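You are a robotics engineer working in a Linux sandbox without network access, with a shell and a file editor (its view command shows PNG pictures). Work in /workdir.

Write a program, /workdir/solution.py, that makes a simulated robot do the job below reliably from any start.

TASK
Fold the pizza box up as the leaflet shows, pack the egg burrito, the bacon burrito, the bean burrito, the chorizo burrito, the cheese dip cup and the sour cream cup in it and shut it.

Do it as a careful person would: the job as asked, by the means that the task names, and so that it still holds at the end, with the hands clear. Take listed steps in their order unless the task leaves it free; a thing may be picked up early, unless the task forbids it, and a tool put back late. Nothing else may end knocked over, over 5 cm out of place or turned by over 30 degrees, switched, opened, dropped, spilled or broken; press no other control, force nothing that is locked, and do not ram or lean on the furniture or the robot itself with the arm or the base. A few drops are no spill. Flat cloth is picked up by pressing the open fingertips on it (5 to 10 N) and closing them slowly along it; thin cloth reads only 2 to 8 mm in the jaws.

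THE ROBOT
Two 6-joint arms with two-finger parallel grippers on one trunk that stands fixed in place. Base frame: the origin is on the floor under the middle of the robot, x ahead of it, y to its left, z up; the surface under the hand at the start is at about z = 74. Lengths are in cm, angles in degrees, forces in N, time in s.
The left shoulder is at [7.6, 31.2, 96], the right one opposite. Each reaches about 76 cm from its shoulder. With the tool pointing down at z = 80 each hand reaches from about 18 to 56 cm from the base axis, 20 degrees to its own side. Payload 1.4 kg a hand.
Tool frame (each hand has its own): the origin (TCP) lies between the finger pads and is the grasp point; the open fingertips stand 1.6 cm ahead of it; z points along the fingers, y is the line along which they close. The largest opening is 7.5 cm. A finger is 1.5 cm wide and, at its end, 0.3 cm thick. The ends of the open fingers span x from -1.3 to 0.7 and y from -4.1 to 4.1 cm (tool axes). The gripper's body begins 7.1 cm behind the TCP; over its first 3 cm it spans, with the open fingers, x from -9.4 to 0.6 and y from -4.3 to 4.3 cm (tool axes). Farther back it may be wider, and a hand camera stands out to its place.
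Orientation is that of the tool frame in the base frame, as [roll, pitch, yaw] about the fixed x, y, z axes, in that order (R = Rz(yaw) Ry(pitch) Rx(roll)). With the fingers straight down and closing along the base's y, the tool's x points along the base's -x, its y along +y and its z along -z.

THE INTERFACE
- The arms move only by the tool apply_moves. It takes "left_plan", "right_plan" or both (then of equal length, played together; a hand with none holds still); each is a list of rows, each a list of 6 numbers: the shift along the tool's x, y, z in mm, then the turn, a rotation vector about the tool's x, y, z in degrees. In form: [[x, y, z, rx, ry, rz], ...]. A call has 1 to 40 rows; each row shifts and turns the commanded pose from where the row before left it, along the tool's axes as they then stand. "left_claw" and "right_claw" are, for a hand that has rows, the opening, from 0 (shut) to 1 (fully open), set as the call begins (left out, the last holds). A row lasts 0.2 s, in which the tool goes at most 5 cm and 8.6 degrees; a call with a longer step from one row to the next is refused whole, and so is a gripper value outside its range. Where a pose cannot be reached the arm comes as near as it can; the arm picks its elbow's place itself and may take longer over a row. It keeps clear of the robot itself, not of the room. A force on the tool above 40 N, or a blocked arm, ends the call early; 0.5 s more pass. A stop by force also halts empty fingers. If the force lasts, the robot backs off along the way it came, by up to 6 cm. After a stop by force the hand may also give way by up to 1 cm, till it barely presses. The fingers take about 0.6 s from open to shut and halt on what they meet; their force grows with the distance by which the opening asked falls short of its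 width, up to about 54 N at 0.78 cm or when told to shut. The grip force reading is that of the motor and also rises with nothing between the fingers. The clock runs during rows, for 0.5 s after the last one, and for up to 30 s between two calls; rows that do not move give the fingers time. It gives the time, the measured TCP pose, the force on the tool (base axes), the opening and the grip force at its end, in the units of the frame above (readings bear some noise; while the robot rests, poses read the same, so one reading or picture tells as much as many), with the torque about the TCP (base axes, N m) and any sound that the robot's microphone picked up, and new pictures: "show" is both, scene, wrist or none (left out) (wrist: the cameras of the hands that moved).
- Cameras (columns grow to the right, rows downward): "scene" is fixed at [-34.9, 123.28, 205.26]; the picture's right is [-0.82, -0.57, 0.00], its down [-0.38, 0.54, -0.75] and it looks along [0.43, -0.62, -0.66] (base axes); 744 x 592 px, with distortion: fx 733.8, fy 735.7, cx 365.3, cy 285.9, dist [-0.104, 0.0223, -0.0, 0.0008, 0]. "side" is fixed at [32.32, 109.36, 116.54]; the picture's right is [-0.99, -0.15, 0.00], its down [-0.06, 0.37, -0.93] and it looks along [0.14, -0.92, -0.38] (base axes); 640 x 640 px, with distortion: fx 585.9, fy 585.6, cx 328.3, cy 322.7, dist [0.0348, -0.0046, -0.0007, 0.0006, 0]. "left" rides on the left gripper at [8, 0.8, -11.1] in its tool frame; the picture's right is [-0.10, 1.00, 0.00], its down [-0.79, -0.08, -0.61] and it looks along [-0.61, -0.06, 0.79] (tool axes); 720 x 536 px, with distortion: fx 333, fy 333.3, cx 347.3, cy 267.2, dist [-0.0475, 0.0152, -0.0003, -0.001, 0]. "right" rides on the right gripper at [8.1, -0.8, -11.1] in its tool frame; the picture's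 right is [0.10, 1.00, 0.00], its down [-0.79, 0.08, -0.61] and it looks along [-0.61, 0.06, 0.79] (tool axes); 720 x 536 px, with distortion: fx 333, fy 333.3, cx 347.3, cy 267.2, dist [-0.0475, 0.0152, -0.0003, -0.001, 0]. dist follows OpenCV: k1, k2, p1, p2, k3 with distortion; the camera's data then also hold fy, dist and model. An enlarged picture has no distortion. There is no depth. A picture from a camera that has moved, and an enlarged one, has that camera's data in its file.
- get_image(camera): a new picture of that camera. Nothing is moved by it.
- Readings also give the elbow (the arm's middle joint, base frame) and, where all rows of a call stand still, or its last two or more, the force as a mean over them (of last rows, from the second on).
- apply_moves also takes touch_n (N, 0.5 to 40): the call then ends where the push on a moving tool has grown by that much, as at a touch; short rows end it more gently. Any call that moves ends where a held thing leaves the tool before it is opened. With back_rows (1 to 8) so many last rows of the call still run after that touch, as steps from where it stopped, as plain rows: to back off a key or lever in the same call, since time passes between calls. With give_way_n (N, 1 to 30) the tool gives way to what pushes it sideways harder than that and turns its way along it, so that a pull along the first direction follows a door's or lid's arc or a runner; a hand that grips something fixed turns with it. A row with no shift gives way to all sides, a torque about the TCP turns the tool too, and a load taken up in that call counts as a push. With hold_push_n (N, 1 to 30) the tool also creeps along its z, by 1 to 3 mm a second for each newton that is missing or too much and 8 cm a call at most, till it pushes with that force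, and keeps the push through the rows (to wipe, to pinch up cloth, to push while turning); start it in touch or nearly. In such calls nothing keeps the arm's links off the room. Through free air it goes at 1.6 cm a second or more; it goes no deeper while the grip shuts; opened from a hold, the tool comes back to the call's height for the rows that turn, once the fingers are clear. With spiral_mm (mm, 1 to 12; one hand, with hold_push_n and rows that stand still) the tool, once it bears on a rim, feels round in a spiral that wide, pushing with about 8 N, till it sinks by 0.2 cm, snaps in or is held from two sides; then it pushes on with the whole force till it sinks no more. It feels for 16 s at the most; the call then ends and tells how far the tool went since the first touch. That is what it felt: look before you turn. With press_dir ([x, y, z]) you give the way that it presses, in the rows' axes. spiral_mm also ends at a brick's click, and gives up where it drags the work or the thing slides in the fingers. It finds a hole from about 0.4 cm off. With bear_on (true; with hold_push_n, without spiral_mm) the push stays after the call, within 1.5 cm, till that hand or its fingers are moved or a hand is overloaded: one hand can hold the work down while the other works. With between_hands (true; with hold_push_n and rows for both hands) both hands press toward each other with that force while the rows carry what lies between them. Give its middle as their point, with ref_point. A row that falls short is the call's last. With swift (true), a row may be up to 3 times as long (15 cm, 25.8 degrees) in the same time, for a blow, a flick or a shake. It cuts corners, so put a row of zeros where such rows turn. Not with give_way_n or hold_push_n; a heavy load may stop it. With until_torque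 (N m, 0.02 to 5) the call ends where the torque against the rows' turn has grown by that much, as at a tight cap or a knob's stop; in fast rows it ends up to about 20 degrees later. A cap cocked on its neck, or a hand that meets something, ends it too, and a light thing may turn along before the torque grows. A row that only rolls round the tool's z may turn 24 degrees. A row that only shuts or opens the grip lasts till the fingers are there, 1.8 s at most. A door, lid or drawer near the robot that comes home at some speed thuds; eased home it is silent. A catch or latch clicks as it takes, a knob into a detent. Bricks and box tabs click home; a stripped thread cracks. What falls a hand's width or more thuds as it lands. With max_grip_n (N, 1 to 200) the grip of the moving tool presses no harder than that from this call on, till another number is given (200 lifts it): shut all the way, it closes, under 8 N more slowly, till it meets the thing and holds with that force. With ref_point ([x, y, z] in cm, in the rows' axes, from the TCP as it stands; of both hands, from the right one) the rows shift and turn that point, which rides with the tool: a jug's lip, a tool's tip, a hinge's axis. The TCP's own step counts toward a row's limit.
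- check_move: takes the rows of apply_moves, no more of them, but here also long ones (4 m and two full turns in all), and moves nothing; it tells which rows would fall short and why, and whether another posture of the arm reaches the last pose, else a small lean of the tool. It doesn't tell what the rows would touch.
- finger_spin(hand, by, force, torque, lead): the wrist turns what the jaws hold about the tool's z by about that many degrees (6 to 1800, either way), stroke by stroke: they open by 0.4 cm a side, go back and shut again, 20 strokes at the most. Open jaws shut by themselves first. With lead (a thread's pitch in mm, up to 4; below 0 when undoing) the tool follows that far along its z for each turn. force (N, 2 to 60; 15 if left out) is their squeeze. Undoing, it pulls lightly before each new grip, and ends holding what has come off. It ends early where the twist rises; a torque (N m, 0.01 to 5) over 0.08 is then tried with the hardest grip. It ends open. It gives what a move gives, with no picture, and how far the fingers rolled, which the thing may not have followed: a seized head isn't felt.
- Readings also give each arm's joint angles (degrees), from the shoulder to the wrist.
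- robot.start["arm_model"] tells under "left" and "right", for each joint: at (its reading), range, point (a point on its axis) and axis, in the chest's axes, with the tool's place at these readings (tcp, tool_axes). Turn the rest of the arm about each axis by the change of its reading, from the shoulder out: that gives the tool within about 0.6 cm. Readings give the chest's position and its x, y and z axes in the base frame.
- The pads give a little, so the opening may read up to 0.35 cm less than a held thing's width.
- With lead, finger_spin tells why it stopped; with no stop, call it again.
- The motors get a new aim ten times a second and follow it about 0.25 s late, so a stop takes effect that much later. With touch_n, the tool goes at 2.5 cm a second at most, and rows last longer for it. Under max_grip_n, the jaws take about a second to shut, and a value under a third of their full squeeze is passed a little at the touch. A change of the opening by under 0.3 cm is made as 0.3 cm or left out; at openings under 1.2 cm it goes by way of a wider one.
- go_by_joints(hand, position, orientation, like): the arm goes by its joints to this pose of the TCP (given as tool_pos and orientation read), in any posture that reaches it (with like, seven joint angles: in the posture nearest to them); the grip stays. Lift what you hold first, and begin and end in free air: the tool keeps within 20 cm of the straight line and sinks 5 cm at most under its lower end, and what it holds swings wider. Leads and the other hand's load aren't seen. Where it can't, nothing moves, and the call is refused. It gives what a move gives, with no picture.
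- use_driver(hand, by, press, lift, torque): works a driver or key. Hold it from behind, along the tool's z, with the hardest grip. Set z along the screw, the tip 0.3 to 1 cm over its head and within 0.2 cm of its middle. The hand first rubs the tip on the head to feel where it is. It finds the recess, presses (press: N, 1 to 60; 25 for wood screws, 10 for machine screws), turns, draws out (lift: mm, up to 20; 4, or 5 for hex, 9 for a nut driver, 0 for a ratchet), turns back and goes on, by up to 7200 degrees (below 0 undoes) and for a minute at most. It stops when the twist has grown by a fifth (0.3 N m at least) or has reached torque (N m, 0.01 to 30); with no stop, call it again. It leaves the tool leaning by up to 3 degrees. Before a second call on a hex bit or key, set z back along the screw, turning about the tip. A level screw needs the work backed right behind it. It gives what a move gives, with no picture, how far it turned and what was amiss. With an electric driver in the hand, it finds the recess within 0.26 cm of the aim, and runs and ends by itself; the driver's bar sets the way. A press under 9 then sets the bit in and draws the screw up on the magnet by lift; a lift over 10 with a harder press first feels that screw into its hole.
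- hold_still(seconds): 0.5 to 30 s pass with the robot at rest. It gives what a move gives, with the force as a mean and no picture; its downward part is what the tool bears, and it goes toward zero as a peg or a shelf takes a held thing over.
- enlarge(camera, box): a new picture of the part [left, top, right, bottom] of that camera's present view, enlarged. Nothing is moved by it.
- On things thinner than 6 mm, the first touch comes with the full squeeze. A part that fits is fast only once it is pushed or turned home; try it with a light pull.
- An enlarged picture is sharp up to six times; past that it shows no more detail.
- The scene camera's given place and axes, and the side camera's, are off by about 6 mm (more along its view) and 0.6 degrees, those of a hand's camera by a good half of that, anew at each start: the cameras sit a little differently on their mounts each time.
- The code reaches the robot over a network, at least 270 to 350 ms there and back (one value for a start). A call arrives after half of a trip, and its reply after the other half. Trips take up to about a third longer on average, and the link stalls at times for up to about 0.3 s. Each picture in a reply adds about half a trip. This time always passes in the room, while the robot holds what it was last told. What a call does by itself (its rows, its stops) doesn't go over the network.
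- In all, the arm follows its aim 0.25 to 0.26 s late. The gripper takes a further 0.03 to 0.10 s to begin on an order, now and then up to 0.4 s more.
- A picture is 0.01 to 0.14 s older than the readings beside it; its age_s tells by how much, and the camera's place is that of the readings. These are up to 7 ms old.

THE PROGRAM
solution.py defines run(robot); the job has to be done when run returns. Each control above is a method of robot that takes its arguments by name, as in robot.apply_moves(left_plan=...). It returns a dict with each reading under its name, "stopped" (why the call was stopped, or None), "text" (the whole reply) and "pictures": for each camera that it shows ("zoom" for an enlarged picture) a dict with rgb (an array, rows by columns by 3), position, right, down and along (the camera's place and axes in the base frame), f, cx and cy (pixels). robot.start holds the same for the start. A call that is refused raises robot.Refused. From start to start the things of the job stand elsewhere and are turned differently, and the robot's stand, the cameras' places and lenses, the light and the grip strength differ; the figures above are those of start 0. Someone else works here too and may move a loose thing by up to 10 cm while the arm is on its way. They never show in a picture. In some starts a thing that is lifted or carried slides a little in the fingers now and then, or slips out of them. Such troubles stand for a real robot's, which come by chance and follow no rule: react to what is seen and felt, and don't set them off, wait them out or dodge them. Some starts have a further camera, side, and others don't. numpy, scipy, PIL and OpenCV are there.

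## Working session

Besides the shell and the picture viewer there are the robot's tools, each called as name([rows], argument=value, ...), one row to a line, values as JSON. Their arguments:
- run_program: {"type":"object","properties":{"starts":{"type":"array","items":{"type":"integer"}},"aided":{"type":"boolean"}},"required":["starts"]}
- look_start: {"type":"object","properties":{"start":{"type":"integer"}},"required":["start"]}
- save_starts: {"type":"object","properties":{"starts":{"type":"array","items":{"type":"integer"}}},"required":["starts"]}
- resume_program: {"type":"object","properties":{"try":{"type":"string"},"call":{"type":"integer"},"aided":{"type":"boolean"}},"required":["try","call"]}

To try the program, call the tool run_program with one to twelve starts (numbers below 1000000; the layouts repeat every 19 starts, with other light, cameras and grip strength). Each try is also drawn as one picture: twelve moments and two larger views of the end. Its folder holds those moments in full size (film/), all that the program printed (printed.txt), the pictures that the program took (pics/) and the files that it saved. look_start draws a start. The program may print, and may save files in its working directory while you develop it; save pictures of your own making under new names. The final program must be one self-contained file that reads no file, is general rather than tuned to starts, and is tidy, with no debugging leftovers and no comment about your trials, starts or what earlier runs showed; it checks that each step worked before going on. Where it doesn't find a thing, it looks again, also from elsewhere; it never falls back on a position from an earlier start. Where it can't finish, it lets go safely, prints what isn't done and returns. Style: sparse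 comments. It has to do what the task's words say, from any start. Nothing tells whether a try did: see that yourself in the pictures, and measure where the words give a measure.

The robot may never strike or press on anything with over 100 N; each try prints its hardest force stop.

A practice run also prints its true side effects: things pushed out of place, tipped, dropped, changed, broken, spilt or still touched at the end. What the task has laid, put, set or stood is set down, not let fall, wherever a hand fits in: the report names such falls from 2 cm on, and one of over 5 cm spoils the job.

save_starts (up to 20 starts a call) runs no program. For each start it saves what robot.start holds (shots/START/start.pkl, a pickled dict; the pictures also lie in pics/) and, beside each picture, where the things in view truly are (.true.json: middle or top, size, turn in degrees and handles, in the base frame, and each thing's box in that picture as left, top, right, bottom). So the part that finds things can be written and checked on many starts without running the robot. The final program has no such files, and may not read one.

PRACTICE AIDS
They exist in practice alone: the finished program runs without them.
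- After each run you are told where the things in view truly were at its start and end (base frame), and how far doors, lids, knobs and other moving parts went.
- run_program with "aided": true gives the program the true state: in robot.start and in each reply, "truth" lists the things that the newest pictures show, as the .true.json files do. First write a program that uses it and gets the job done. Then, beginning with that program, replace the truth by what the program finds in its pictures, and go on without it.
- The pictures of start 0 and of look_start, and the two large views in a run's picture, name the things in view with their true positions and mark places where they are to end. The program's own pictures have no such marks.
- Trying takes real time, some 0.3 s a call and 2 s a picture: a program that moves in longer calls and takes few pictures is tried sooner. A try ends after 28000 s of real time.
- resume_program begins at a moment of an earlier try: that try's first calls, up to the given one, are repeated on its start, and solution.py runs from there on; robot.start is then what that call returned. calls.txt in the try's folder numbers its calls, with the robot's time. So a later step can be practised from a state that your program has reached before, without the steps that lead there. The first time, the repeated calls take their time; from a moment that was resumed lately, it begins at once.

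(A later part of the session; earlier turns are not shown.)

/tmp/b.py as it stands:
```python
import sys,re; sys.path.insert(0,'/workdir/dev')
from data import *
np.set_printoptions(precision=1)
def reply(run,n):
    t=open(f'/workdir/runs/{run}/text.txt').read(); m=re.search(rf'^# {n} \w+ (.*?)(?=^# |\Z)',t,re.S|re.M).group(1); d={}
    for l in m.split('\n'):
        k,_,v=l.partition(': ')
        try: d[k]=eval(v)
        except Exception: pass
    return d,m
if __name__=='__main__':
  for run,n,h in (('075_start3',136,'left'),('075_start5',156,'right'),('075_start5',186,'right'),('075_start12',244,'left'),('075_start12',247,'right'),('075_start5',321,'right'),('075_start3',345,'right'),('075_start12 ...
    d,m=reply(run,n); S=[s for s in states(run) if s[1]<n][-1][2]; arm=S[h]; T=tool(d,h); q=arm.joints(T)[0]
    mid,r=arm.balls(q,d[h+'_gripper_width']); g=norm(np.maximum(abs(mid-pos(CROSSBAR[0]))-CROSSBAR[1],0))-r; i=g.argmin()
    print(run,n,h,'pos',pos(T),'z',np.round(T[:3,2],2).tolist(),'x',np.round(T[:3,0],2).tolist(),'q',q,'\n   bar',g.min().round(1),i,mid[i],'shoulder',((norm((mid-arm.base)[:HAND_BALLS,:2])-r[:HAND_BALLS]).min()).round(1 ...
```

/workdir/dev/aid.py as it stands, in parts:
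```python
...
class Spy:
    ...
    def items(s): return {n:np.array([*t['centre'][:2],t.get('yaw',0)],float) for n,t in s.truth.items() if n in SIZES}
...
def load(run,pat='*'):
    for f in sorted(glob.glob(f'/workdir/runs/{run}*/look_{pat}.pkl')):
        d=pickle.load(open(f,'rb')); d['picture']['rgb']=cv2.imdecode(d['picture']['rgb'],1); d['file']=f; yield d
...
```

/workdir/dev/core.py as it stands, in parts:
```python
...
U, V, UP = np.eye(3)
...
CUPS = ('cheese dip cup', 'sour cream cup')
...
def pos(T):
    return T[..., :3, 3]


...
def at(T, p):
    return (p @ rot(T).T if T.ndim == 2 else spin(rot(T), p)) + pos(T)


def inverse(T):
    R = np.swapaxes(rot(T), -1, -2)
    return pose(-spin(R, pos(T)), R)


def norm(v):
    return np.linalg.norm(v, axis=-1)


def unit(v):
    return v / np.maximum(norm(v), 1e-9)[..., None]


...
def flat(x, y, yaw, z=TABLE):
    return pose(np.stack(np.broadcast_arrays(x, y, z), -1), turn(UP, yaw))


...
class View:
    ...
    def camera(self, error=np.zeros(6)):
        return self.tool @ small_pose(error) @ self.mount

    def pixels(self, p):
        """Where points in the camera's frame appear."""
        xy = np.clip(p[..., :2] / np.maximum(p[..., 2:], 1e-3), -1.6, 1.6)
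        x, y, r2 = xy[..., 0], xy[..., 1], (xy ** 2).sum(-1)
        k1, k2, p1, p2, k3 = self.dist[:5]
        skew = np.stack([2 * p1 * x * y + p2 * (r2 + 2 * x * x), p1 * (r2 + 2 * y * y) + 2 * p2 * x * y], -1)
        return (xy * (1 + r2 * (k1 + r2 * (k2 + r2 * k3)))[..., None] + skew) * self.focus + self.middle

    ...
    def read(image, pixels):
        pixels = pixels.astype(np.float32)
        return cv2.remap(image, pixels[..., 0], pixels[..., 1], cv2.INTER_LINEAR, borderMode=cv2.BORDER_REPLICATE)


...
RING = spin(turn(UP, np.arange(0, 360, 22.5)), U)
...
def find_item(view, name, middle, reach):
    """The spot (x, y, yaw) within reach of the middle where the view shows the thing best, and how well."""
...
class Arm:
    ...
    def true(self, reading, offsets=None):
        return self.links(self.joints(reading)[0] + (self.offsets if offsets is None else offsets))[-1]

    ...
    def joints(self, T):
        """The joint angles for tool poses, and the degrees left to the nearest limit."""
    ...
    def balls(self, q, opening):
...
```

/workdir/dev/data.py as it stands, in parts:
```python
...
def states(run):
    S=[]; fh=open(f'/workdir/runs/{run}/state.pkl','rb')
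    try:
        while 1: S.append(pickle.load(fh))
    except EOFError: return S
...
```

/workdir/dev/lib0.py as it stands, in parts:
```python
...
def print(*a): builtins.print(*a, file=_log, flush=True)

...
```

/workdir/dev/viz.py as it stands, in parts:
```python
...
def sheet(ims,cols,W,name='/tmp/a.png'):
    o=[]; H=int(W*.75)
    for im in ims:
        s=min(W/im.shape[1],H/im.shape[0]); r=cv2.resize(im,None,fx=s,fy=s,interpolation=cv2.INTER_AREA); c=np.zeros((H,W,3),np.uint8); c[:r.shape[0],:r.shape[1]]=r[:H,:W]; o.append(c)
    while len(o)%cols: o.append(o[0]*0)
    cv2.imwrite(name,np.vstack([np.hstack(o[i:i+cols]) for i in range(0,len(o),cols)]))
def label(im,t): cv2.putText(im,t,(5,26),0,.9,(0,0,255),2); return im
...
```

View /tmp/a.png

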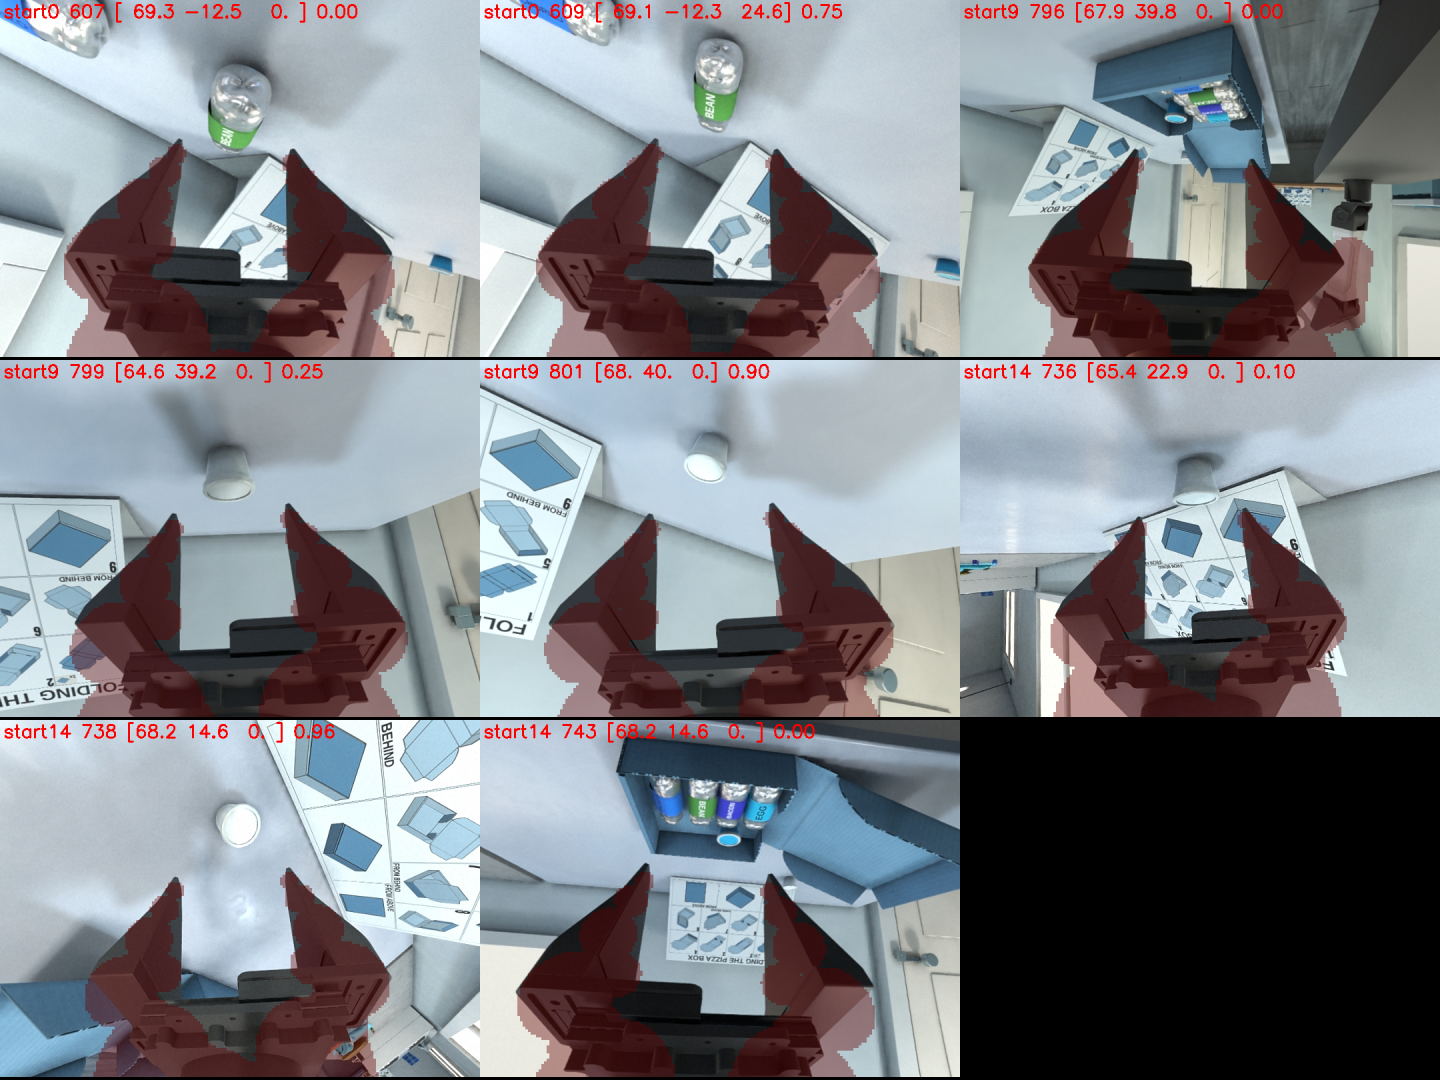

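```bash
cd /workdir; dev/lg 078_start2 0:9999 'STEP packing|PRINT|CONFIRM|transfer|take|TXT' | cut -c1-170 | tail -60; dev/lg 078_start17 0:9999 'STEP|PRINT|CONFIRM|transfer ' | cut -c1-150 | head -50
```

```text
#630 settle<take r tip=[15. -29. 4.5] F=[-0.2 0.8 -0. ] w=6.23 g=0
#631 settle<take r tip=[14.9 -28.8 4.3] F=[-0.4 1. 0.4] w=6.23 g=0
#632 settle<take r tip=[15.2 -28.3 4.6] F=[-0.3 0.6 -0.3] w=6.23 g=0
#633 take<transfer r tip=[15.1 -28.4 1. ] F=[-0.2 0.7 -0.1] w=6.23 g=0
#634 take<transfer r tip=[15. -28.3 0.8] F=[-0.5 0.7 0.3] w=4.11 g=4
#635 take<transfer r tip=[14.6 -28.8 3.1] F=[0.2 1. 3. ] w=4.11 g=4
#638 settle<transfer r tip=[-3.1 -1.7 4.4] F=[0. -0.5 2.6] w=4.11 g=4
#639 settle<transfer r tip=[-3.1 -1.8 4.6] F=[0.2 -0.4 3.2] w=4.11 g=4
#640 settle<transfer r tip=[-2.9 -1.7 4.8] F=[0.3 -0.4 3. ] w=4.11 g=4
#641 transfer<pack r tip=[-3. -1.8 2.2] F=[-0.3 -0.2 0.5] w=4.11 g=4
#642 set_grip<transfer r tip=[-3. -1.9 2. ] F=[-0.2 -0.2 1.4] w=4.82 g=0
#643 transfer<pack r tip=[-2.7 -1.7 9.3] F=[-0.1 0. 0.1] w=4.82 g=0
STEP packing the chorizo burrito #643 t=1589 cpu=189
 transfer chorizo burrito right -1.5 from [73.7 -21.3 99.5] to [35.6 -18.4 0.5]
#646 take<transfer r tip=[32.3 -10.5 5.1] F=[1.2 0.7 -1.5] w=6.23 g=0
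#647 settle<take r tip=[32.3 -10.3 4.4] F=[1.5 0.6 -1.6] w=6.23 g=0
#648 settle<take r tip=[32.5 -9.9 4.2] F=[0.8 0.4 -0.9] w=6.23 g=0
#649 take<transfer r tip=[35.1 -8.8 2.4] F=[2.1 0.4 -2.2] w=6.20 g=0
 TXT 650 ['stopped in row 9 (right hand): the held thing left the tool; the commanded pose is now the measured one']
#651 take<transfer r tip=[34.8 -8.6 1.6] F=[1.1 0.1 -0.4] w=0.11 g=0
#652 take<transfer r tip=[34.1 -8.9 3.4] F=[-0.4 -0.1 1.4] w=0.11 g=0
#653 set_grip<transfer r tip=[34. -8.9 3.4] F=[-0.2 -0.1 1.1] w=5.02 g=0
#654 transfer<pack r tip=[34.4 -8.8 10.7] F=[-0.6 -0.3 1.3] w=5.02 g=0
#659 CONFIRM chorizo burrito True [71.7 -21.3 99.5] [76.4 -19.8 89.5] | TRUE [75.9 -18. -72. ]
PRINT packing the chorizo burrito: the chorizo burrito slipped
STEP packing the chorizo burrito #664 t=1642 cpu=193
 transfer chorizo burrito right -4.0 from [76.4 -19.8 89.5] to [35.4 -18.3 180.2]
#667 take<transfer r tip=[36.2 -9.5 4.4] F=[-0.4 -0. -0.2] w=6.20 g=0
#668 settle<take r tip=[36.5 -9.5 4.1] F=[0.6 0.4 -0.7] w=6.20 g=0
#669 settle<take r tip=[36.6 -9.4 4.1] F=[0.8 0.5 -0.8] w=6.20 g=0
#670 take<transfer r tip=[38.7 -8.6 2.3] F=[1.4 0.6 -0.9] w=6.20 g=0
#671 take<transfer r tip=[38.7 -8.6 2.3] F=[1.4 0.6 -0.8] w=3.59 g=4
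#672 take<transfer r tip=[38. -8.6 3.3] F=[-1.2 -0.3 -0.2] w=3.26 g=0
 TXT 673 ['stopped in row 1 (right hand): the held thing left the tool; the commanded pose is now the measured one']
#673 travel<transfer r tip=[38.2 -8.6 4.2] F=[0. 0. 0.] w=0.00 g=0 STOP
#674 set_grip<transfer r tip=[38.6 -8.6 5.2] F=[0. 0.1 -1. ] w=4.95 g=0
#675 transfer<pack r tip=[37.8 -8.6 10.7] F=[-0.9 -0.3 0.1] w=4.95 g=0
#678 CONFIRM chorizo burrito True [75.3 -20.4 89.5] [76.4 -19.9 112. ] | TRUE [76.3 -17.7 -72. ]
PRINT packing the chorizo burrito: the chorizo burrito slipped
STEP packing the chorizo burrito #685 t=1699 cpu=197
 transfer chorizo burrito right -3.9 from [76.4 -19.9 112. ] to [35.4 -18.3 0.2]
#688 take<transfer r tip=[35.3 -8.2 4.6] F=[0.6 0.1 -0.1] w=6.16 g=0
#689 settle<take r tip=[35.5 -8.2 4. ] F=[-0.1 0. 0.2] w=6.16 g=0
#690 take<transfer r tip=[38.3 -7.5 2.6] F=[2.2 0. -1.9] w=6.16 g=0
#691 take<transfer r tip=[38.2 -7.6 2. ] F=[1.3 0. -0.9] w=4.16 g=6
 TXT 692 ['stopped in row 5 (right hand): the held thing left the tool; the commanded pose is now the measured one']
#692 take<transfer r tip=[37.3 -7.8 3.5] F=[0. 0. 0.] w=2.46 g=0 STOP
#693 set_grip<transfer r tip=[37.3 -7.9 3.5] F=[-0.2 0. 0. ] w=4.95 g=0
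#694 transfer<pack r tip=[37.2 -7.9 9.8] F=[-1.6 -0. 1.3] w=4.95 g=0
#697 CONFIRM chorizo burrito True [74.5 -20. 112. ] [76.7 -19.4 101.4] | TRUE [76.8 -17.7 -77. ]
PRINT packing the chorizo burrito: the chorizo burrito slipped
STEP packing the chorizo burrito #704 t=1751 cpu=202
 transfer chorizo burrito right -48.0 from [76.7 -19.4 101.4] to [35.4 -18.3 180.2]
PRINT packing the chorizo burrito: the right hand has no room
STEP packing the chorizo burrito #709 t=1774 cpu=205
 transfer chorizo burrito right -48.0 from [76.7 -19.4 101.4] to [35.4 -18.3 180.2]
PRINT packing the chorizo burrito: the right hand has no room
STEP packing the chorizo burrito #714 t=1796 cpu=208
 transfer chorizo burrito right -48.0 from [76.7 -19.4 101.4] to [35.5 -18.3 180.2]
PRINT packing the chorizo burrito: the right hand has no room
== 078_start17
#38 CONFIRM egg burrito True [22.8 -44.6 35.7] [22.7 -43.8 37.8] | TRUE [23.4 -44.1 36. ]
#40 CONFIRM bacon burrito True [38.1 -47.7 117.3] [36.9 -47.9 109.1] | TRUE [38.4 -47.5 -70. ]
#42 CONFIRM bean burrito True [49.9 -52.8 174.3] [49.6 -52.7 177.3] | TRUE [50. -52.6 -3. ]
#44 CONFIRM chorizo burrito True [52.3 -39. 172.2] [52.1 -39.9 167. ] | TRUE [52.5 -39.3 -12. ]
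#48 CONFIRM cheese dip cup False [53.5 -8.1 0. ] [57.1 -4.1 0. ] | TRUE [57.6 -3.9 -128. ]
#52 CONFIRM cheese dip cup False [53.5 -8.1 0. ] [57. -4. 0.] | TRUE [57.6 -3.9 -128. ]
#56 CONFIRM cheese dip cup False [53.2 2.4 0. ] [57. -4. 0.] | TRUE [57.6 -3.9 -128. ]
#60 CONFIRM cheese dip cup False [22.4 -44.9 0. ] [57. -4. 0.] | TRUE [57.6 -3.9 -128. ]
#83 CONFIRM cheese dip cup False [54. -8.3 0. ] [57. -3.8 0. ] | TRUE [57.6 -3.9 -128. ]
#87 CONFIRM cheese dip cup False [53.3 -0.6 0. ] [57. -3.8 0. ] | TRUE [57.6 -3.9 -128. ]
#91 CONFIRM cheese dip cup False [47. 0. 0.] [57. -3.8 0. ] | TRUE [57.6 -3.9 -128. ]
#114 CONFIRM cheese dip cup False [52.4 3.1 0. ] [57. -3.8 0. ] | TRUE [57.6 -3.9 -128. ]
#118 CONFIRM cheese dip cup True [53. -6.2 0. ] [57.3 -4.1 0. ] | TRUE [57.6 -3.9 -128. ]
#121 CONFIRM sour cream cup True [38.2 38.4 0. ] [38.3 38.8 0. ] | TRUE [39. 38.5 85. ]
STEP clearing the table #121 t=274 cpu=39
 transfer sour cream cup left 3.0 from [38.3 38.8 0. ] to [32. 52. 0.]
#134 CONFIRM sour cream cup True [31.7 52.2 0. ] [33.5 49.1 0. ] | TRUE [35.3 48.7 76. ]
PRINT clearing the table: the sour cream cup slipped
STEP clearing the table #140 t=328 cpu=54
 transfer sour cream cup left 3.0 from [33.5 49.1 0. ] to [32. 52. 0.]
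STEP clearing the table #156 t=371 cpu=67
 transfer cheese dip cup right 2.0 from [57.3 -4.1 0. ] to [42. -62. 0.]
#163 CONFIRM cheese dip cup False [57.3 -4.1 0. ] [57.3 -4.1 0. ] | TRUE [57.6 -3.9 -128. ]
#184 CONFIRM cheese dip cup False [53.2 2.6 0. ] [57.3 -4.1 0. ] | TRUE [57.6 -3.9 -128. ]
#188 CONFIRM cheese dip cup False [53.7 -8.1 0. ] [57.2 -4.3 0. ] | TRUE [57.6 -3.9 -128. ]
#192 CONFIRM cheese dip cup False [23.4 -44.3 0. ] [57.2 -4.3 0. ] | TRUE [57.6 -3.9 -128. ]
#214 CONFIRM cheese dip cup False [53. -8. 0.] [57.2 -4.1 0. ] | TRUE [57.6 -3.9 -128. ]
#218 CONFIRM cheese dip cup False [53.4 -0.3 0. ] [57.2 -4.1 0. ] | TRUE [57.6 -3.9 -128. ]
#222 CONFIRM cheese dip cup False [47. 0. 0.] [57.2 -4.1 0. ] | TRUE [57.6 -3.9 -128. ]
#245 CONFIRM cheese dip cup False [53.3 2.9 0. ] [57.2 -4.1 0. ] | TRUE [57.6 -3.9 -128. ]
#249 CONFIRM cheese dip cup False [54.5 -2.2 0. ] [57.2 -4.1 0. ] | TRUE [57.6 -3.9 -128. ]
#253 CONFIRM cheese dip cup False [53. -6.2 0. ] [57. -4.2 0. ] | TRUE [57.6 -3.9 -128. ]
PRINT clearing the table: the cheese dip cup could not be found
STEP clearing the table #258 t=606 cpu=108
 transfer cheese dip cup right 2.3 from [57. -4.2 0. ] to [42. -62. 0.]
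#264 CONFIRM cheese dip cup False [57. -4.2 0. ] [57. -4.2 0. ] | TRUE [57.6 -3.9 -128. ]
#285 CONFIRM cheese dip cup True [53.7 -8.2 0. ] [57.3 -4.1 0. ] | TRUE [57.6 -3.9 -128. ]
PRINT clearing the table: the cheese dip cup has moved
STEP clearing the table #290 t=709 cpu=139
 transfer cheese dip cup right 2.0 from [57.3 -4.1 0. ] to [42. -62. 0.]
#296 CONFIRM cheese dip cup False [57.3 -4.1 0. ] [57.3 -4.1 0. ] | TRUE [57.6 -3.9 -128. ]
#317 CONFIRM cheese dip cup False [53.7 -8.2 0. ] [57.1 -4.1 0. ] | TRUE [57.6 -3.9 -128. ]
#321 CONFIRM cheese dip cup False [53.2 2.8 0. ] [57.1 -4.1 0. ] | TRUE [57.6 -3.9 -128. ]
#325 CONFIRM cheese dip cup False [23.4 -44.4 0. ] [57.1 -4.1 0. ] | TRUE [57.6 -3.9 -128. ]
#347 CONFIRM cheese dip cup False [53.1 -8. 0. ] [57.1 -3.9 0. ] | TRUE [57.6 -3.9 -128. ]
#351 CONFIRM cheese dip cup False [53.4 -0.3 0. ] [57.1 -3.9 0. ] | TRUE [57.6 -3.9 -128. ]
#355 CONFIRM cheese dip cup False [47. 0. 0.] [57.1 -3.9 0. ] | TRUE [57.6 -3.9 -128. ]
#378 CONFIRM cheese dip cup False [53. 2.9 0. ] [57.1 -3.9 0. ] | TRUE [57.6 -3.9 -128. ]
#382 CONFIRM cheese dip cup True [53.1 -6.5 0. ] [57. -4. 0.] | TRUE [57.6 -3.9 -128. ]
```

```bash
cd /workdir; cat dev/viz.py | head -30; cat > /tmp/v.py <<'EOF'
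import sys,glob,pickle,cv2,numpy as np
sys.path.insert(0,'/workdir/dev')
from data import *
from core import *
def show(cases,cols=3,w=480):
    ims=[]
    for run,lo,hi,name in cases:
        for v,d in views_of(run,lo,hi,name in CUPS):
            im=d['bgr'].copy(); t=d['items'].get(name)
            hid=np.isnan(v.looks[...,0]); im[hid]=im[hid]*.7+np.array([100,0,0])*.3
            s,l=find_item(v,name,t,12)
            for spot,col in((t,(0,255,0)),(s,(0,0,255))):
                pts=at(flat(*spot),RING*2.2+UP*3.5) if name in CUPS else at(flat(*spot),np.array([(-5.6,0,1.8),(0,0,3.6),(5.6,0,1.8)]))
                for p in v.pixels(at(inverse(v.camera()),pts)): cv2.circle(im,tuple(int(x) for x in p),2,col,-1)
            el=np.degrees(np.arcsin(unit(pos(v.camera())-np.array([*t[:2],77]))[2]))
            ims.append(label(im,f"{run[4:]} {d['n']} el{el:.0f} {l:.2f}"))
            print(run,d['n'],s.round(1),round(l,2),t,round(el))
    sheet(ims,cols,w)
EOF
python3 - <<'EOF'
exec(open('/tmp/v.py').read())
show([('078_start2',644,646,'chorizo burrito'),('078_start2',655,660,'chorizo burrito'),('078_start2',665,667,'chorizo burrito'),('078_start17',45,48,'cheese dip cup'),('078_start17',157,163,'cheese dip cup')])
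EOF
```

```text
import sys; sys.path.insert(0,'/workdir/dev')
from core import *
def draw(view,state,im=None,col=(255,0,0),allp=False):
    im=np.ascontiguousarray(im)
    F=frames_in_camera(view,state)
    if allp:
        P=at(F[EDGE_PANEL],EDGE_POINT); vis=card_depth(F,P)>1-.5/norm(P); px=view.pixels(P)[vis&(P[:,2]>2)]
    else: px=outline_in_view(view,F)[2]
    for p in px: cv2.circle(im,(int(p[0]*8),int(p[1]*8)),8,col,-1,cv2.LINE_AA,3)
    return im
def sheet(ims,cols,W,name='/tmp/a.png'):
    o=[]; H=int(W*.75)
    for im in ims:
        s=min(W/im.shape[1],H/im.shape[0]); r=cv2.resize(im,None,fx=s,fy=s,interpolation=cv2.INTER_AREA); c=np.zeros((H,W,3),np.uint8); c[:r.shape[0],:r.shape[1]]=r[:H,:W]; o.append(c)
    while len(o)%cols: o.append(o[0]*0)
    cv2.imwrite(name,np.vstack([np.hstack(o[i:i+cols]) for i in range(0,len(o),cols)]))
def label(im,t): cv2.putText(im,t,(5,26),0,.9,(0,0,255),2); return im
def tool(S,h): return pose(S[h+'_tool_pos'],Rotation.from_euler('xyz',S[h+'_orientation'],degrees=True).as_matrix())
np.set_printoptions(suppress=True,precision=2,linewidth=200)
def view_of(d,arms):
    a=arms.get(d['camera'])
    if a: a.reading=d['reading']
    return View(d['picture'],a)
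def calib(D,n=99,noise=(1.5,-1,2)):
    arms={h:Arm(h) for h in('left','right')}; S=[]; pl=D[0]['truth'][0]+[noise[0],noise[1],0,0,0,noise[2]]
    for h,a in arms.items():
        Dh=[d for d in D if d['camera']==h]
        sh=[mount_shift(view_of(d,arms),d['opening']) for d in Dh[:n+4]]; a.shift=np.median([x for x in sh if x is not None],0); k=0
        for d in Dh:
            v=view_of(d,arms); x=np.zeros(27); x[PLACE]=pl; sp=np.zeros(27); sp[:6]=[3,3,3,1.5,1.5,1]
078_start2 645 [ 73.2 -20.8 100.7] 0.74 [ 72.7 -18.7 -62. ] 38
078_start2 657 [ 76.7 -19.7  87.2] 0.76 [ 75.9 -18.  -72. ] 42
078_start2 659 [ 76.4 -19.8  89.5] 0.76 [ 75.9 -18.  -72. ] 52
078_start2 666 [ 77.1 -20.5 105.5] 0.61 [ 75.9 -18.  -72. ] 35
078_start17 46 [57.  -3.6  0. ] 0.16 [  57.6   -3.9 -128. ] 54
078_start17 48 [57.1 -4.1  0. ] 0.58 [  57.6   -3.9 -128. ] 60
078_start17 159 [54.3 -4.   0. ] 0.05 [  57.6   -3.9 -128. ] 35
078_start17 161 [55.8 -4.5  0. ] 0.04 [  57.6   -3.9 -128. ] 47
078_start17 163 [56.6 -3.8  0. ] 0.06 [  57.6   -3.9 -128. ] 50
```

View /tmp/a.png

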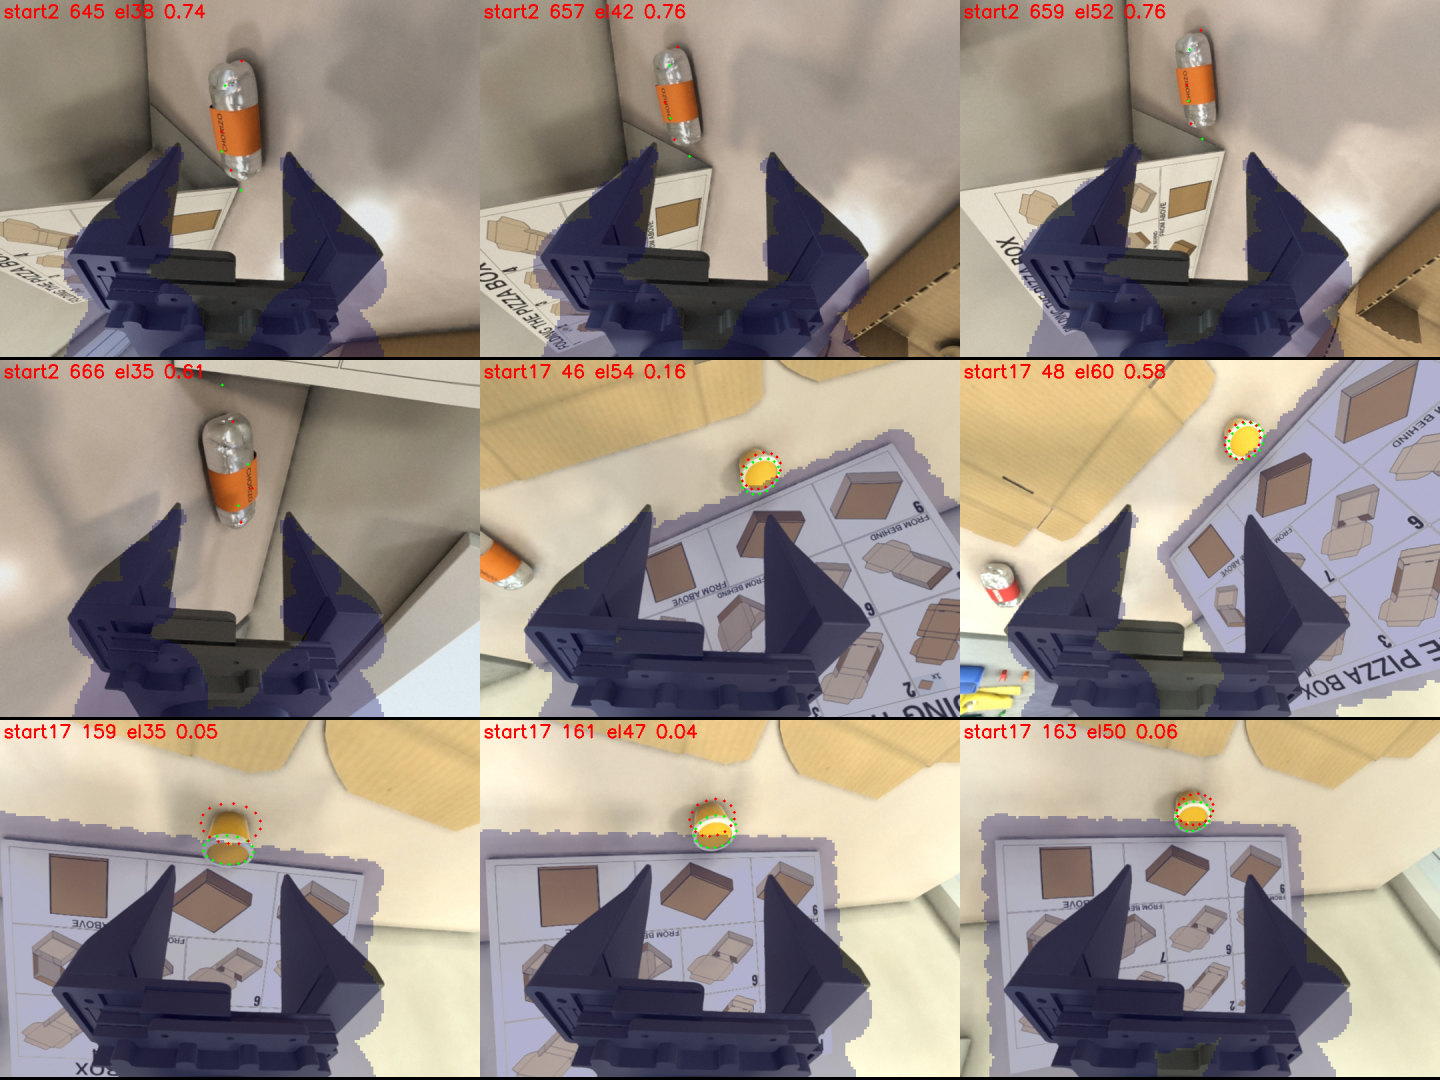

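```bash
cd /workdir; python3 - <<'EOF'
import json,glob,numpy as np
for s in range(19):
    T={}
    for f in glob.glob(f'shots/{s}/pics/*.true.json')+glob.glob(f'shots/{s}/*.true.json'):
        d=json.load(open(f)); d=d if isinstance(d,list) else d.get('things',d)
        for t in d:
            T[t['name']]=t
    o=[]
    for n,t in T.items():
        if 'burrito' in n or 'cup' in n:
            c=np.array(t['centre'][:2]); sd=-1 if c[1]<0 else 1; v=c-[6,30*sd]; r=np.linalg.norm(v)
            if r>54: o.append(f"{n.split()[0]} {c.round().tolist()} r{r:.0f}"+(f" a{abs((t['yaw']-np.degrees(np.arctan2(v[1],v[0]))+90)%180-90):.0f}" if 'burr' in n else ''))
    print(s,sum('burrito' in n or 'cup' in n for n in T),o)
EOF
```

```text
0 6 ['bean [69.0, -12.0] r65 a12', 'chorizo [71.0, -29.0] r65 a79', 'cheese [69.0, 50.0] r66']
1 6 []
2 6 ['bean [63.0, -7.0] r62 a33', 'chorizo [73.0, -19.0] r68 a72', 'cheese [62.0, 46.0] r58']
3 6 []
4 6 ['chorizo [64.0, -29.0] r58 a79', 'cheese [68.0, 34.0] r62', 'sour [60.0, 41.0] r55']
5 6 []
6 6 []
7 6 ['bean [68.0, -19.0] r63 a36', 'chorizo [66.0, -36.0] r60 a74', 'sour [59.0, 45.0] r55']
8 6 ['bacon [62.0, -31.0] r56 a43', 'chorizo [58.0, 7.0] r57 a78']
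9 6 ['chorizo [67.0, -27.0] r61 a73', 'cheese [55.0, 55.0] r55', 'sour [66.0, 40.0] r61']
10 6 ['cheese [62.0, 28.0] r56', 'sour [72.0, 32.0] r66']
11 6 ['bean [65.0, -30.0] r59 a48', 'chorizo [65.0, -11.0] r62 a72', 'cheese [60.0, 50.0] r58']
12 6 ['cheese [60.0, 47.0] r56']
13 6 ['chorizo [62.0, -26.0] r56 a33']
14 6 ['chorizo [70.0, -34.0] r65 a16', 'sour [69.0, 14.0] r65']
15 6 ['egg [63.0, -36.0] r58 a65', 'cheese [68.0, 30.0] r62']
16 6 ['bean [60.0, -43.0] r56 a67', 'chorizo [70.0, -31.0] r64 a83', 'sour [67.0, 33.0] r61']
17 6 ['cheese [58.0, -4.0] r58']
18 6 ['bean [63.0, -43.0] r58 a47']
```

```bash
cd /workdir; dev/lg 078_start3 0:9999 'STEP|PRINT|TXT|spot|GAVE' | cut -c1-250 | tail -22; dev/lg 078_start17 121:135 '.' | cut -c1-200
```

```text
 spot [38. 0. 10.]
 TXT 157 ['stopped in row 4 (left hand): the held thing left the tool; the commanded pose is now the measured one']
 spot [38. 0. 12.]
STEP squaring the side walls #167 t=431 cpu=74
STEP folding the front ears #222 t=541 cpu=93
 spot [35.5 0. 8. ]
STEP raising the front wall #260 t=662 cpu=104
STEP locking the front wall #281 t=723 cpu=107
 TXT 328 ['heard: click, click']
STEP folding the back ears #338 t=849 cpu=114
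 spot [35.5 4. 0. ]
 TXT 352 ['left hand out of reach, approached as far as the arm can: row 23 (row 23: the arm would meet the other arm; short by 0.3 cm and 4.0 degrees)']
PRINT folding the back ears: the left hand could not reach its aim
 TXT 353 ['left hand out of reach, approached as far as the arm can: row 1 (row 1: the arm would meet the other arm; short by 0.8 cm and 2.0 degrees)']
PRINT folding the back ears: the left hand could not reach its aim
 TXT 354 ['left hand out of reach, approached as far as the arm can: row 1 (row 1: the arm would meet the other arm; short by 1.3 cm and 3.0 degrees)']
PRINT folding the back ears: the left hand could not reach its aim
 TXT 355 ['left hand out of reach, approached as far as the arm can: row 1 (row 1: the arm would meet the other arm; short by 1.4 cm and 3.0 degrees)']
PRINT folding the back ears: the left hand could not reach its aim
 TXT 356 ['left hand out of reach, approached as far as the arm can: row 1 (row 1: the arm would meet the other arm; short by 1.4 cm and 3.0 degrees)']
PRINT folding the back ears: the left hand could not reach its aim
GAVE UP folding the back ears #356
== 078_start17
#121 CONFIRM sour cream cup True [38.2 38.4 0. ] [38.3 38.8 0. ] | TRUE [39. 38.5 85. ]
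STAGE fold_tray #121 t=274
STEP clearing the table #121 t=274 cpu=39
 transfer sour cream cup left 3.0 from [38.3 38.8 0. ] to [32. 52. 0.]
#124 take<transfer l tip=[-6.6 52.5 5.8] F=[-0.1 -0.1 -1. ] w=6.20 g=0
#125 settle<take l tip=[-6.5 52.6 5.1] F=[-0.1 -0.1 -0.2] w=6.20 g=0
#126 take<transfer l tip=[-6.6 52.6 1.6] F=[-0. -0.2 -0.3] w=6.20 g=0
#127 take<transfer l tip=[-6.7 52.5 1.5] F=[0.1 -0.2 0.3] w=4.31 g=7
#128 take<transfer l tip=[-6.6 52.5 4.4] F=[0.2 -0.1 1.4] w=4.31 g=7
 TXT 129 ['stopped in row 7 (left hand): the held thing left the tool; the commanded pose is now the measured one']
#129 travel<transfer l tip=[-15. 64.4 5. ] F=[0. 0. 0.] w=1.49 g=0 STOP
#130 set_grip<transfer l tip=[-15. 64.4 5. ] F=[0. 0.1 0.2] w=5.05 g=0
#131 transfer<set_aside l tip=[-15. 64.2 11.9] F=[0.2 0.4 0.8] w=5.05 g=0
#134 CONFIRM sour cream cup True [31.7 52.2 0. ] [33.5 49.1 0. ] | TRUE [35.3 48.7 76. ]
PRINT clearing the table: the sour cream cup slipped
```

```bash
cd /workdir; dev/lg 078_start7 0:9999 'STEP|PRINT|TXT|spot|GAVE|LOOK' | sed -E 's/fs=90 ns=90 ffe=90//; s/front=90 top=90 inner=90//; s/\[\(.*\)\]//' | cut -c1-260 | tail -32
```

```text
#425 LOOK r  [37.9 0.5 -0. ] b=[0. -0. -0.] fs=82 ns=84 ffe=77 fbe=-2 nfe=80 nbe=-3 front=45 | TRUE [36.8 0. -1. ] t0 ns=85 ffe=76 nfe=82 front=44
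STEP locking the front wall #425 t=1137 cpu=148
 TXT 454 ['heard: click, click']
#464 LOOK r  [37.7 0.7 0.1] b=[0. 0. -0.1] fs=91 ns=90 ffe=82 nfe=81 nbe=-6 front=87 top=87 inner=94 | TRUE [36.8 0. 0. ] t0 ns=89 ffe=90 nfe=90 front=90 top=83 inner=96
STEP folding the back ears #464 t=1225 cpu=153
 spot [38. 4. -8.]
#473 LOOK l  [37.6 3. -6.9] b=[-0. 0. -0.2]  nfe=90 nbe=-7  | TRUE [36.7 2.5 -8. ] t0 fs=89 ns=89 ffe=90 nfe=90 nbe=-8 front=90 top=82 inner=98
#521 LOOK l  [38.3 3.4 -8.2] b=[-0. 0. -0.3]  fbe=89 nfe=90 nbe=87  | TRUE [37.4 2.7 -9. ] t0 fs=89 ns=89 ffe=90 nfe=90 nbe=93 front=90 top=82 inner=98
STEP raising the back wall #521 t=1349 cpu=161
 spot [39. -11. 0.]
#526 LOOK l  [39.1 -11. 0.3] b=[0. 0. -0.2]  fbe=88 nfe=90 nbe=87  | TRUE [37.9 -11.6 -1. ] t0 fs=89 ns=89 ffe=90 nfe=90 nbe=93 front=90 top=82 inner=98
#541 LOOK l  [38.9 -11.8 0.4] b=[0. 0. -0.3]  fbe=88 nfe=90 nbe=87  back=20 lid=2 | TRUE [37.9 -12.2 -1. ] t0 fs=89 ns=89 ffe=90 nfe=90 nbe=93 front=90 top=81 inner=99
STEP folding the near wing #541 t=1408 cpu=174
 spot [39. -15. -12.]
#546 LOOK l  [38.9 -15.2 -10.7] b=[0. 0. -0.4]  fbe=91 nfe=90 nbe=87  back=19 lid=2 | TRUE [37.6 -15.4 -12. ] t0 fs=89 ns=89 ffe=90 nfe=90 nbe=93 front=90 top=81 inner=99
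#558 LOOK l  [39.3 -15. -12.9] b=[-0. -0. -0.2]  fbe=92 nfe=90 nbe=87  back=13 lid=2 nw=59 | TRUE [38. -15.4 -14. ] t0 fs=89 ns=89 ffe=90 nfe=90 nbe=93 front=90 top=81 inner=99 nw=56
STEP folding the far wing #558 t=1463 cpu=180
 spot [39. -11. 4.]
#563 LOOK l  [38.9 -11.7 3.4] b=[-0. 0. -0.4]  fbe=91 nfe=90 nbe=86  back=13 lid=2 nw=57 | TRUE [37.8 -12.1 2. ] t0 fs=89 ns=89 ffe=90 nfe=90 nbe=93 front=90 top=81 inner=100
#575 LOOK l  [38.7 -11.6 4.6] b=[0. -0. -0.3]  fbe=91 nfe=90 nbe=86  back=9 lid=2 fw=51 nw=57 | TRUE [37.5 -12.2 4. ] t0 fs=89 ns=89 ffe=90 nfe=90 nbe=93 front=90 top=81 inner=100 fw=52
STEP folding the flap #575 t=1512 cpu=187
 spot [39. -11. 0.]
#580 LOOK l  [38.6 -11.5 0.8] b=[0. 0. -0.3]  fbe=91 nfe=90 nbe=86  back=8 lid=2 fw=49 nw=55 | TRUE [37.6 -11.9 0. ] t0 fs=89 ns=89 ffe=90 nfe=90 nbe=93 front=90 top=81 inner=100
#592 LOOK l  [38.8 -11.2 0.8] b=[0. -0. -0.2]  fbe=91 nfe=90 nbe=86  back=8 lid=2 fw=52 nw=58 flap=58 | TRUE [37.6 -11.8 -1. ] t0 fs=89 ns=89 ffe=90 nfe=90 nbe=92 front=90 top=81 inner=100
 spot [39. -11. 0.]
#597 LOOK l  [38.8 -11.3 0.1] b=[0. 0. -0.3]  fbe=92 nfe=90 nbe=85  back=8 lid=2 fw=51 nw=58 flap=56 | TRUE [37.8 -11.8 -1. ] t0 fs=89 ns=89 ffe=90 nfe=90 nbe=92 front=90 top=81 inner=100
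STEP squaring the wings #602 t=1586 cpu=196
#655 LOOK l  [39. -11.2 0.5] b=[0. -0. -0.2]  fbe=91 nfe=90 nbe=85  back=4 lid=2 fw=61 nw=83 flap=55 | TRUE [37.8 -11.7 -1. ] t0 ns=89 fbe=92 nfe=90 nbe=92 top=79 back=7 lid=-2 fw=61 nw=80 flap=59
STEP squaring the wings #655 t=1703 cpu=212
#685 LOOK l  [39. -11.1 0.5] b=[-0. -0. -0.1]  fbe=91 nfe=90 nbe=85  back=2 lid=2 fw=91 nw=81 flap=56 | TRUE [37.8 -11.7 -1. ] t0 ns=89 fbe=92 nfe=90 nbe=92 front=90 top=79 inner=100 back=5 lid=-2 
STEP squaring the wings #685 t=1789 cpu=223
GAVE UP squaring the wings #685
```

```bash
cd /workdir; dev/lg 078_start3 338:356 '.' xxx | cut -c1-220; python3 - <<'EOF'
import sys; sys.path.insert(0,'/workdir/dev')
from data import *
from core import *
S=states('078_start3'); 
exec(open('/tmp/b.py').read())
st=S[-1][2]; L,R=st['arms']
print(L.offsets,R.offsets)
import re
txt=open('runs/078_start3/text.txt').read()
i=txt.index('# 352 '); print(txt[i:i+1100])
for a,b in((L.pose,R.pose),(L.pose,R.goal),(L.reading,R.aim),(L.aim,R.aim)):
    m,r=L.balls(L.joints(a)[0],1.); m2,r2=R.balls(R.joints(b)[0],5.)
    D=norm(m[:,None]-m2)-r[:,None]-r2
    i,j=np.unravel_index(D.argmin(),D.shape); print(D.min(),i,j,m[i],m2[j],len(m))
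EOF
grep -h 'would meet the other arm' runs/0[5-7]*/text.txt | cut -c1-200 | head
```

```text
== 078_start3
#338 LOOK r [(295, 2), (218, 21)] [35.6 1.1 7. ] b=[0. 0. -0.4] fs=90 ns=85 ffe=81 nfe=81 nbe=-2 front=87 top=88 inner=90 | TRUE [35.3 1.1 7. ] t0 ns=89 nfe=90 nbe=-3 front=90 top=85 inner=95
STAGE fold_lid #338 t=849
STEP folding the back ears #338 t=849 cpu=114
 choose wall_way r 2.5 z=[0.0, 0.0, -1.0] x=[-0.99, -0.12, 0.0]
#339 travel<grip_wall r tip=[0.3 -10.6 8.3] F=[0.2 -0. -0.9] w=3.96 g=0
#340 AIM r [(127, 29)] [35.8 1.1 6.7] b=[-0. 0. -0.1] fs=90 ns=90 ffe=90 nfe=90 nbe=-2 front=90 top=90 inner=90 | TRUE [35.3 1.1 7. ] t0 fs=89 ns=89 ffe=90 nfe=90 front=90 top=85 inner=95
#341 grip_wall<bring r tip=[0.1 -10.5 2.3] F=[0.2 -0.2 -1.1] w=3.96 g=0
#342 grip_wall<bring r tip=[-0. -10.5 1.9] F=[0.4 -0.4 0.6] w=0.86 g=35
 spot [35.5 4. 0. ]
#343 carry<bring r tip=[-1.2 -7.6 1.9] F=[0. 0. -7.8] w=0.86 g=36
#344 travel<overlook l tip=[-0.1 21.7 17.3] F=[-0.2 -0.2 0.5] w=7.49 g=0
#346 travel<overlook l tip=[-13.2 9.1 24.8] F=[0.2 -0. -1. ] w=7.49 g=0
#347 LOOK l [(216, 3), (311, 4)] [35.3 3.3 0.8] b=[-0. -0. -0.] fs=90 ns=90 ffe=90 nfe=90 nbe=-2 front=90 top=90 inner=90 | TRUE [35. 3.5 1. ] t0 fs=89 ns=89 ffe=90 nfe=90 nbe=-3 front=90 top=84 inner=96
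 choose pinch_way l -40.0 z=[0.01, -0.14, -0.99] x=[0.05, -0.99, 0.14]
#348 travel<pinch_fold l tip=[-10.5 15.1 7.6] F=[-0.1 0.2 1. ] w=4.50 g=0
#349 AIM l [(98, 13)] [35. 3.8 -0. ] b=[0. -0. 0.1] fs=90 ns=90 ffe=90 nfe=90 nbe=-2 front=90 top=90 inner=90 | TRUE [35. 3.5 1. ] t0 fs=89 ns=89 ffe=90 nbe=-3 front=90 top=84 inner=96
#350 pinch_fold<back_ears l tip=[-10.7 14.5 2.6] F=[-0.6 0.6 2. ] w=4.50 g=0
#351 pinch_fold<back_ears l tip=[-10.6 14.3 2.5] F=[-0.9 2.2 5.3] w=0.25 g=20
 TXT 352 ['left hand out of reach, approached as far as the arm can: row 23 (row 23: the arm would meet the other arm; short by 0.3 cm and 4.0 degrees)']
PRINT folding the back ears: the left hand could not reach its aim
 TXT 353 ['left hand out of reach, approached as far as the arm can: row 1 (row 1: the arm would meet the other arm; short by 0.8 cm and 2.0 degrees)']
PRINT folding the back ears: the left hand could not reach its aim
 TXT 354 ['left hand out of reach, approached as far as the arm can: row 1 (row 1: the arm would meet the other arm; short by 1.3 cm and 3.0 degrees)']
PRINT folding the back ears: the left hand could not reach its aim
 TXT 355 ['left hand out of reach, approached as far as the arm can: row 1 (row 1: the arm would meet the other arm; short by 1.4 cm and 3.0 degrees)']
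PRINT folding the back ears: the left hand could not reach its aim
 TXT 356 ['left hand out of reach, approached as far as the arm can: row 1 (row 1: the arm would meet the other arm; short by 1.4 cm and 3.0 degrees)']
PRINT folding the back ears: the left hand could not reach its aim
GAVE UP folding the back ears #356
075_start3 136 left pos [23.9 -2.  76.7] z [0.22, -0.04, -0.98] x [-0.17, 0.98, -0.07] q [ 67.2  38.5 104.8  29.7 100.8 -13.4] 
   bar 0.0 8 [18.2 -3.7 81.6] shoulder 24.0 off [-0.  -0.3  0.5 -0.9 -0.2 -0.5] chest [0.01, 0.0, 95.99] aimoff [-0.1  0.  -0. ]
075_start5 156 right pos [13.1 -5.5 94.5] z [0.7, -0.15, -0.7] x [-0.71, -0.06, -0.7] q [ 93.    5.7 111.6  77.6 133.8  99.1] 
   bar 6.4 1 [14.2 -1.8 93.5] shoulder 18.9 off [ 1.5 -0.1 -0.4 -3.3 -1.5 -2.6] chest [-0.01, 0.0, 95.99] aimoff [ 0.2 -0.2 -0. ]
075_start5 186 right pos [13.5 -4.7 94.6] z [0.72, -0.15, -0.67] x [-0.69, -0.12, -0.71] q [ 93.1   8.2 109.4  77.9 135.6  96.2] 
   bar 6.3 1 [14.5 -1.  93.4] shoulder 19.8 off [ 1.5 -0.1 -0.4 -3.3 -1.5 -2.6] chest [-0.01, 0.0, 95.99] aimoff [ 0. -0.  0.]
075_start12 244 left pos [13.7 -1.5 99. ] z [0.54, -0.02, -0.84] x [-0.84, 0.07, -0.54] q [ 85.7   8.2  94.2  73.5 122.7  80.2] 
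   bar 11.1 0 [14.2 -5.5 98.2] shoulder 25.2 off [-0.  -0.3 -0.1  1.4  1.8  0.6] chest [-0.01, -0.01, 96.0] aimoff [-0.1  0.   0.2]
075_start12 247 right pos [ 13.7  -0.6 100.5] z [0.55, -0.02, -0.83] x [-0.83, -0.01, -0.55] q [ 85.8   5.8  93.5  79.5 123.4  85.1] 
   bar 12.7 1 [14.5  3.4 99.8] shoulder 23.3 off [ 0.7  0.1 -0.2  0.4  1.7  1.9] chest [-0.01, -0.01, 96.0] aimoff [ 0.  0. -0.]
075_start5 321 right pos [ 17.6 -15.2  82.7] z [-0.45, -0.1, -0.89] x [-0.2, 0.98, -0.01] q [ 31.2  14.3 133.4  58.5  81.2 107.9] 
   bar -0.1 0 [ 17.1 -15.6  81.9] shoulder 14.6 off [ 1.5 -0.1 -0.4 -3.3 -1.5 -2.6] chest [-0.03, -0.01, 95.99] aimoff [ 1.4  1.  -1.3]
075_start3 345 right pos [ 26.2 -46.2 100.7] z [-0.19, -0.11, -0.98] x [-0.79, 0.61, 0.09] q [-32.5  11.8  87.2  86.9 100.9   4.9] 
   bar 15.3 32 [  9.6 -32.3 106.8] shoulder 15.0 off [-0.5 -0.6  0.   0.2 -0.7 -0.3] chest [0.01, -0.02, 96.0] aimoff [-0.   0.2 -2.5]
075_start12 429 left pos [24.  12.2 76.4] z [-0.0, 0.01, -1.0] x [0.04, 1.0, 0.01] q [ 51.4  24.6 130.4  25.7  90.4 -41.1] 
   bar 2.1 12 [20.2  4.5 83.1] shoulder 18.5 off [-0.  -0.3 -0.1  1.4  1.8  0.6] chest [-0.01, -0.01, 96.0] aimoff [ 0. -0. -0.]
left hand out of reach, approached as far as the arm can: row 5 (row 5: the arm would meet the other arm; short by 0.5 cm and 1.0 degrees)
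left hand out of reach, approached as far as the arm can: row 23 (row 23: the arm would meet the other arm; short by 0.3 cm and 4.0 degrees)
left hand out of reach, approached as far as the arm can: row 1 (row 1: the arm would meet the other arm; short by 0.8 cm and 2.0 degrees)
left hand out of reach, approached as far as the arm can: row 1 (row 1: the arm would meet the other arm; short by 1.3 cm and 3.0 degrees)
left hand out of reach, approached as far as the arm can: row 1 (row 1: the arm would meet the other arm; short by 1.4 cm and 3.0 degrees)
left hand out of reach, approached as far as the arm can: row 1 (row 1: the arm would meet the other arm; short by 1.4 cm and 3.0 degrees)Traceback (most recent call last):
  File "<stdin>", line 6, in <module>
KeyError: -1
```

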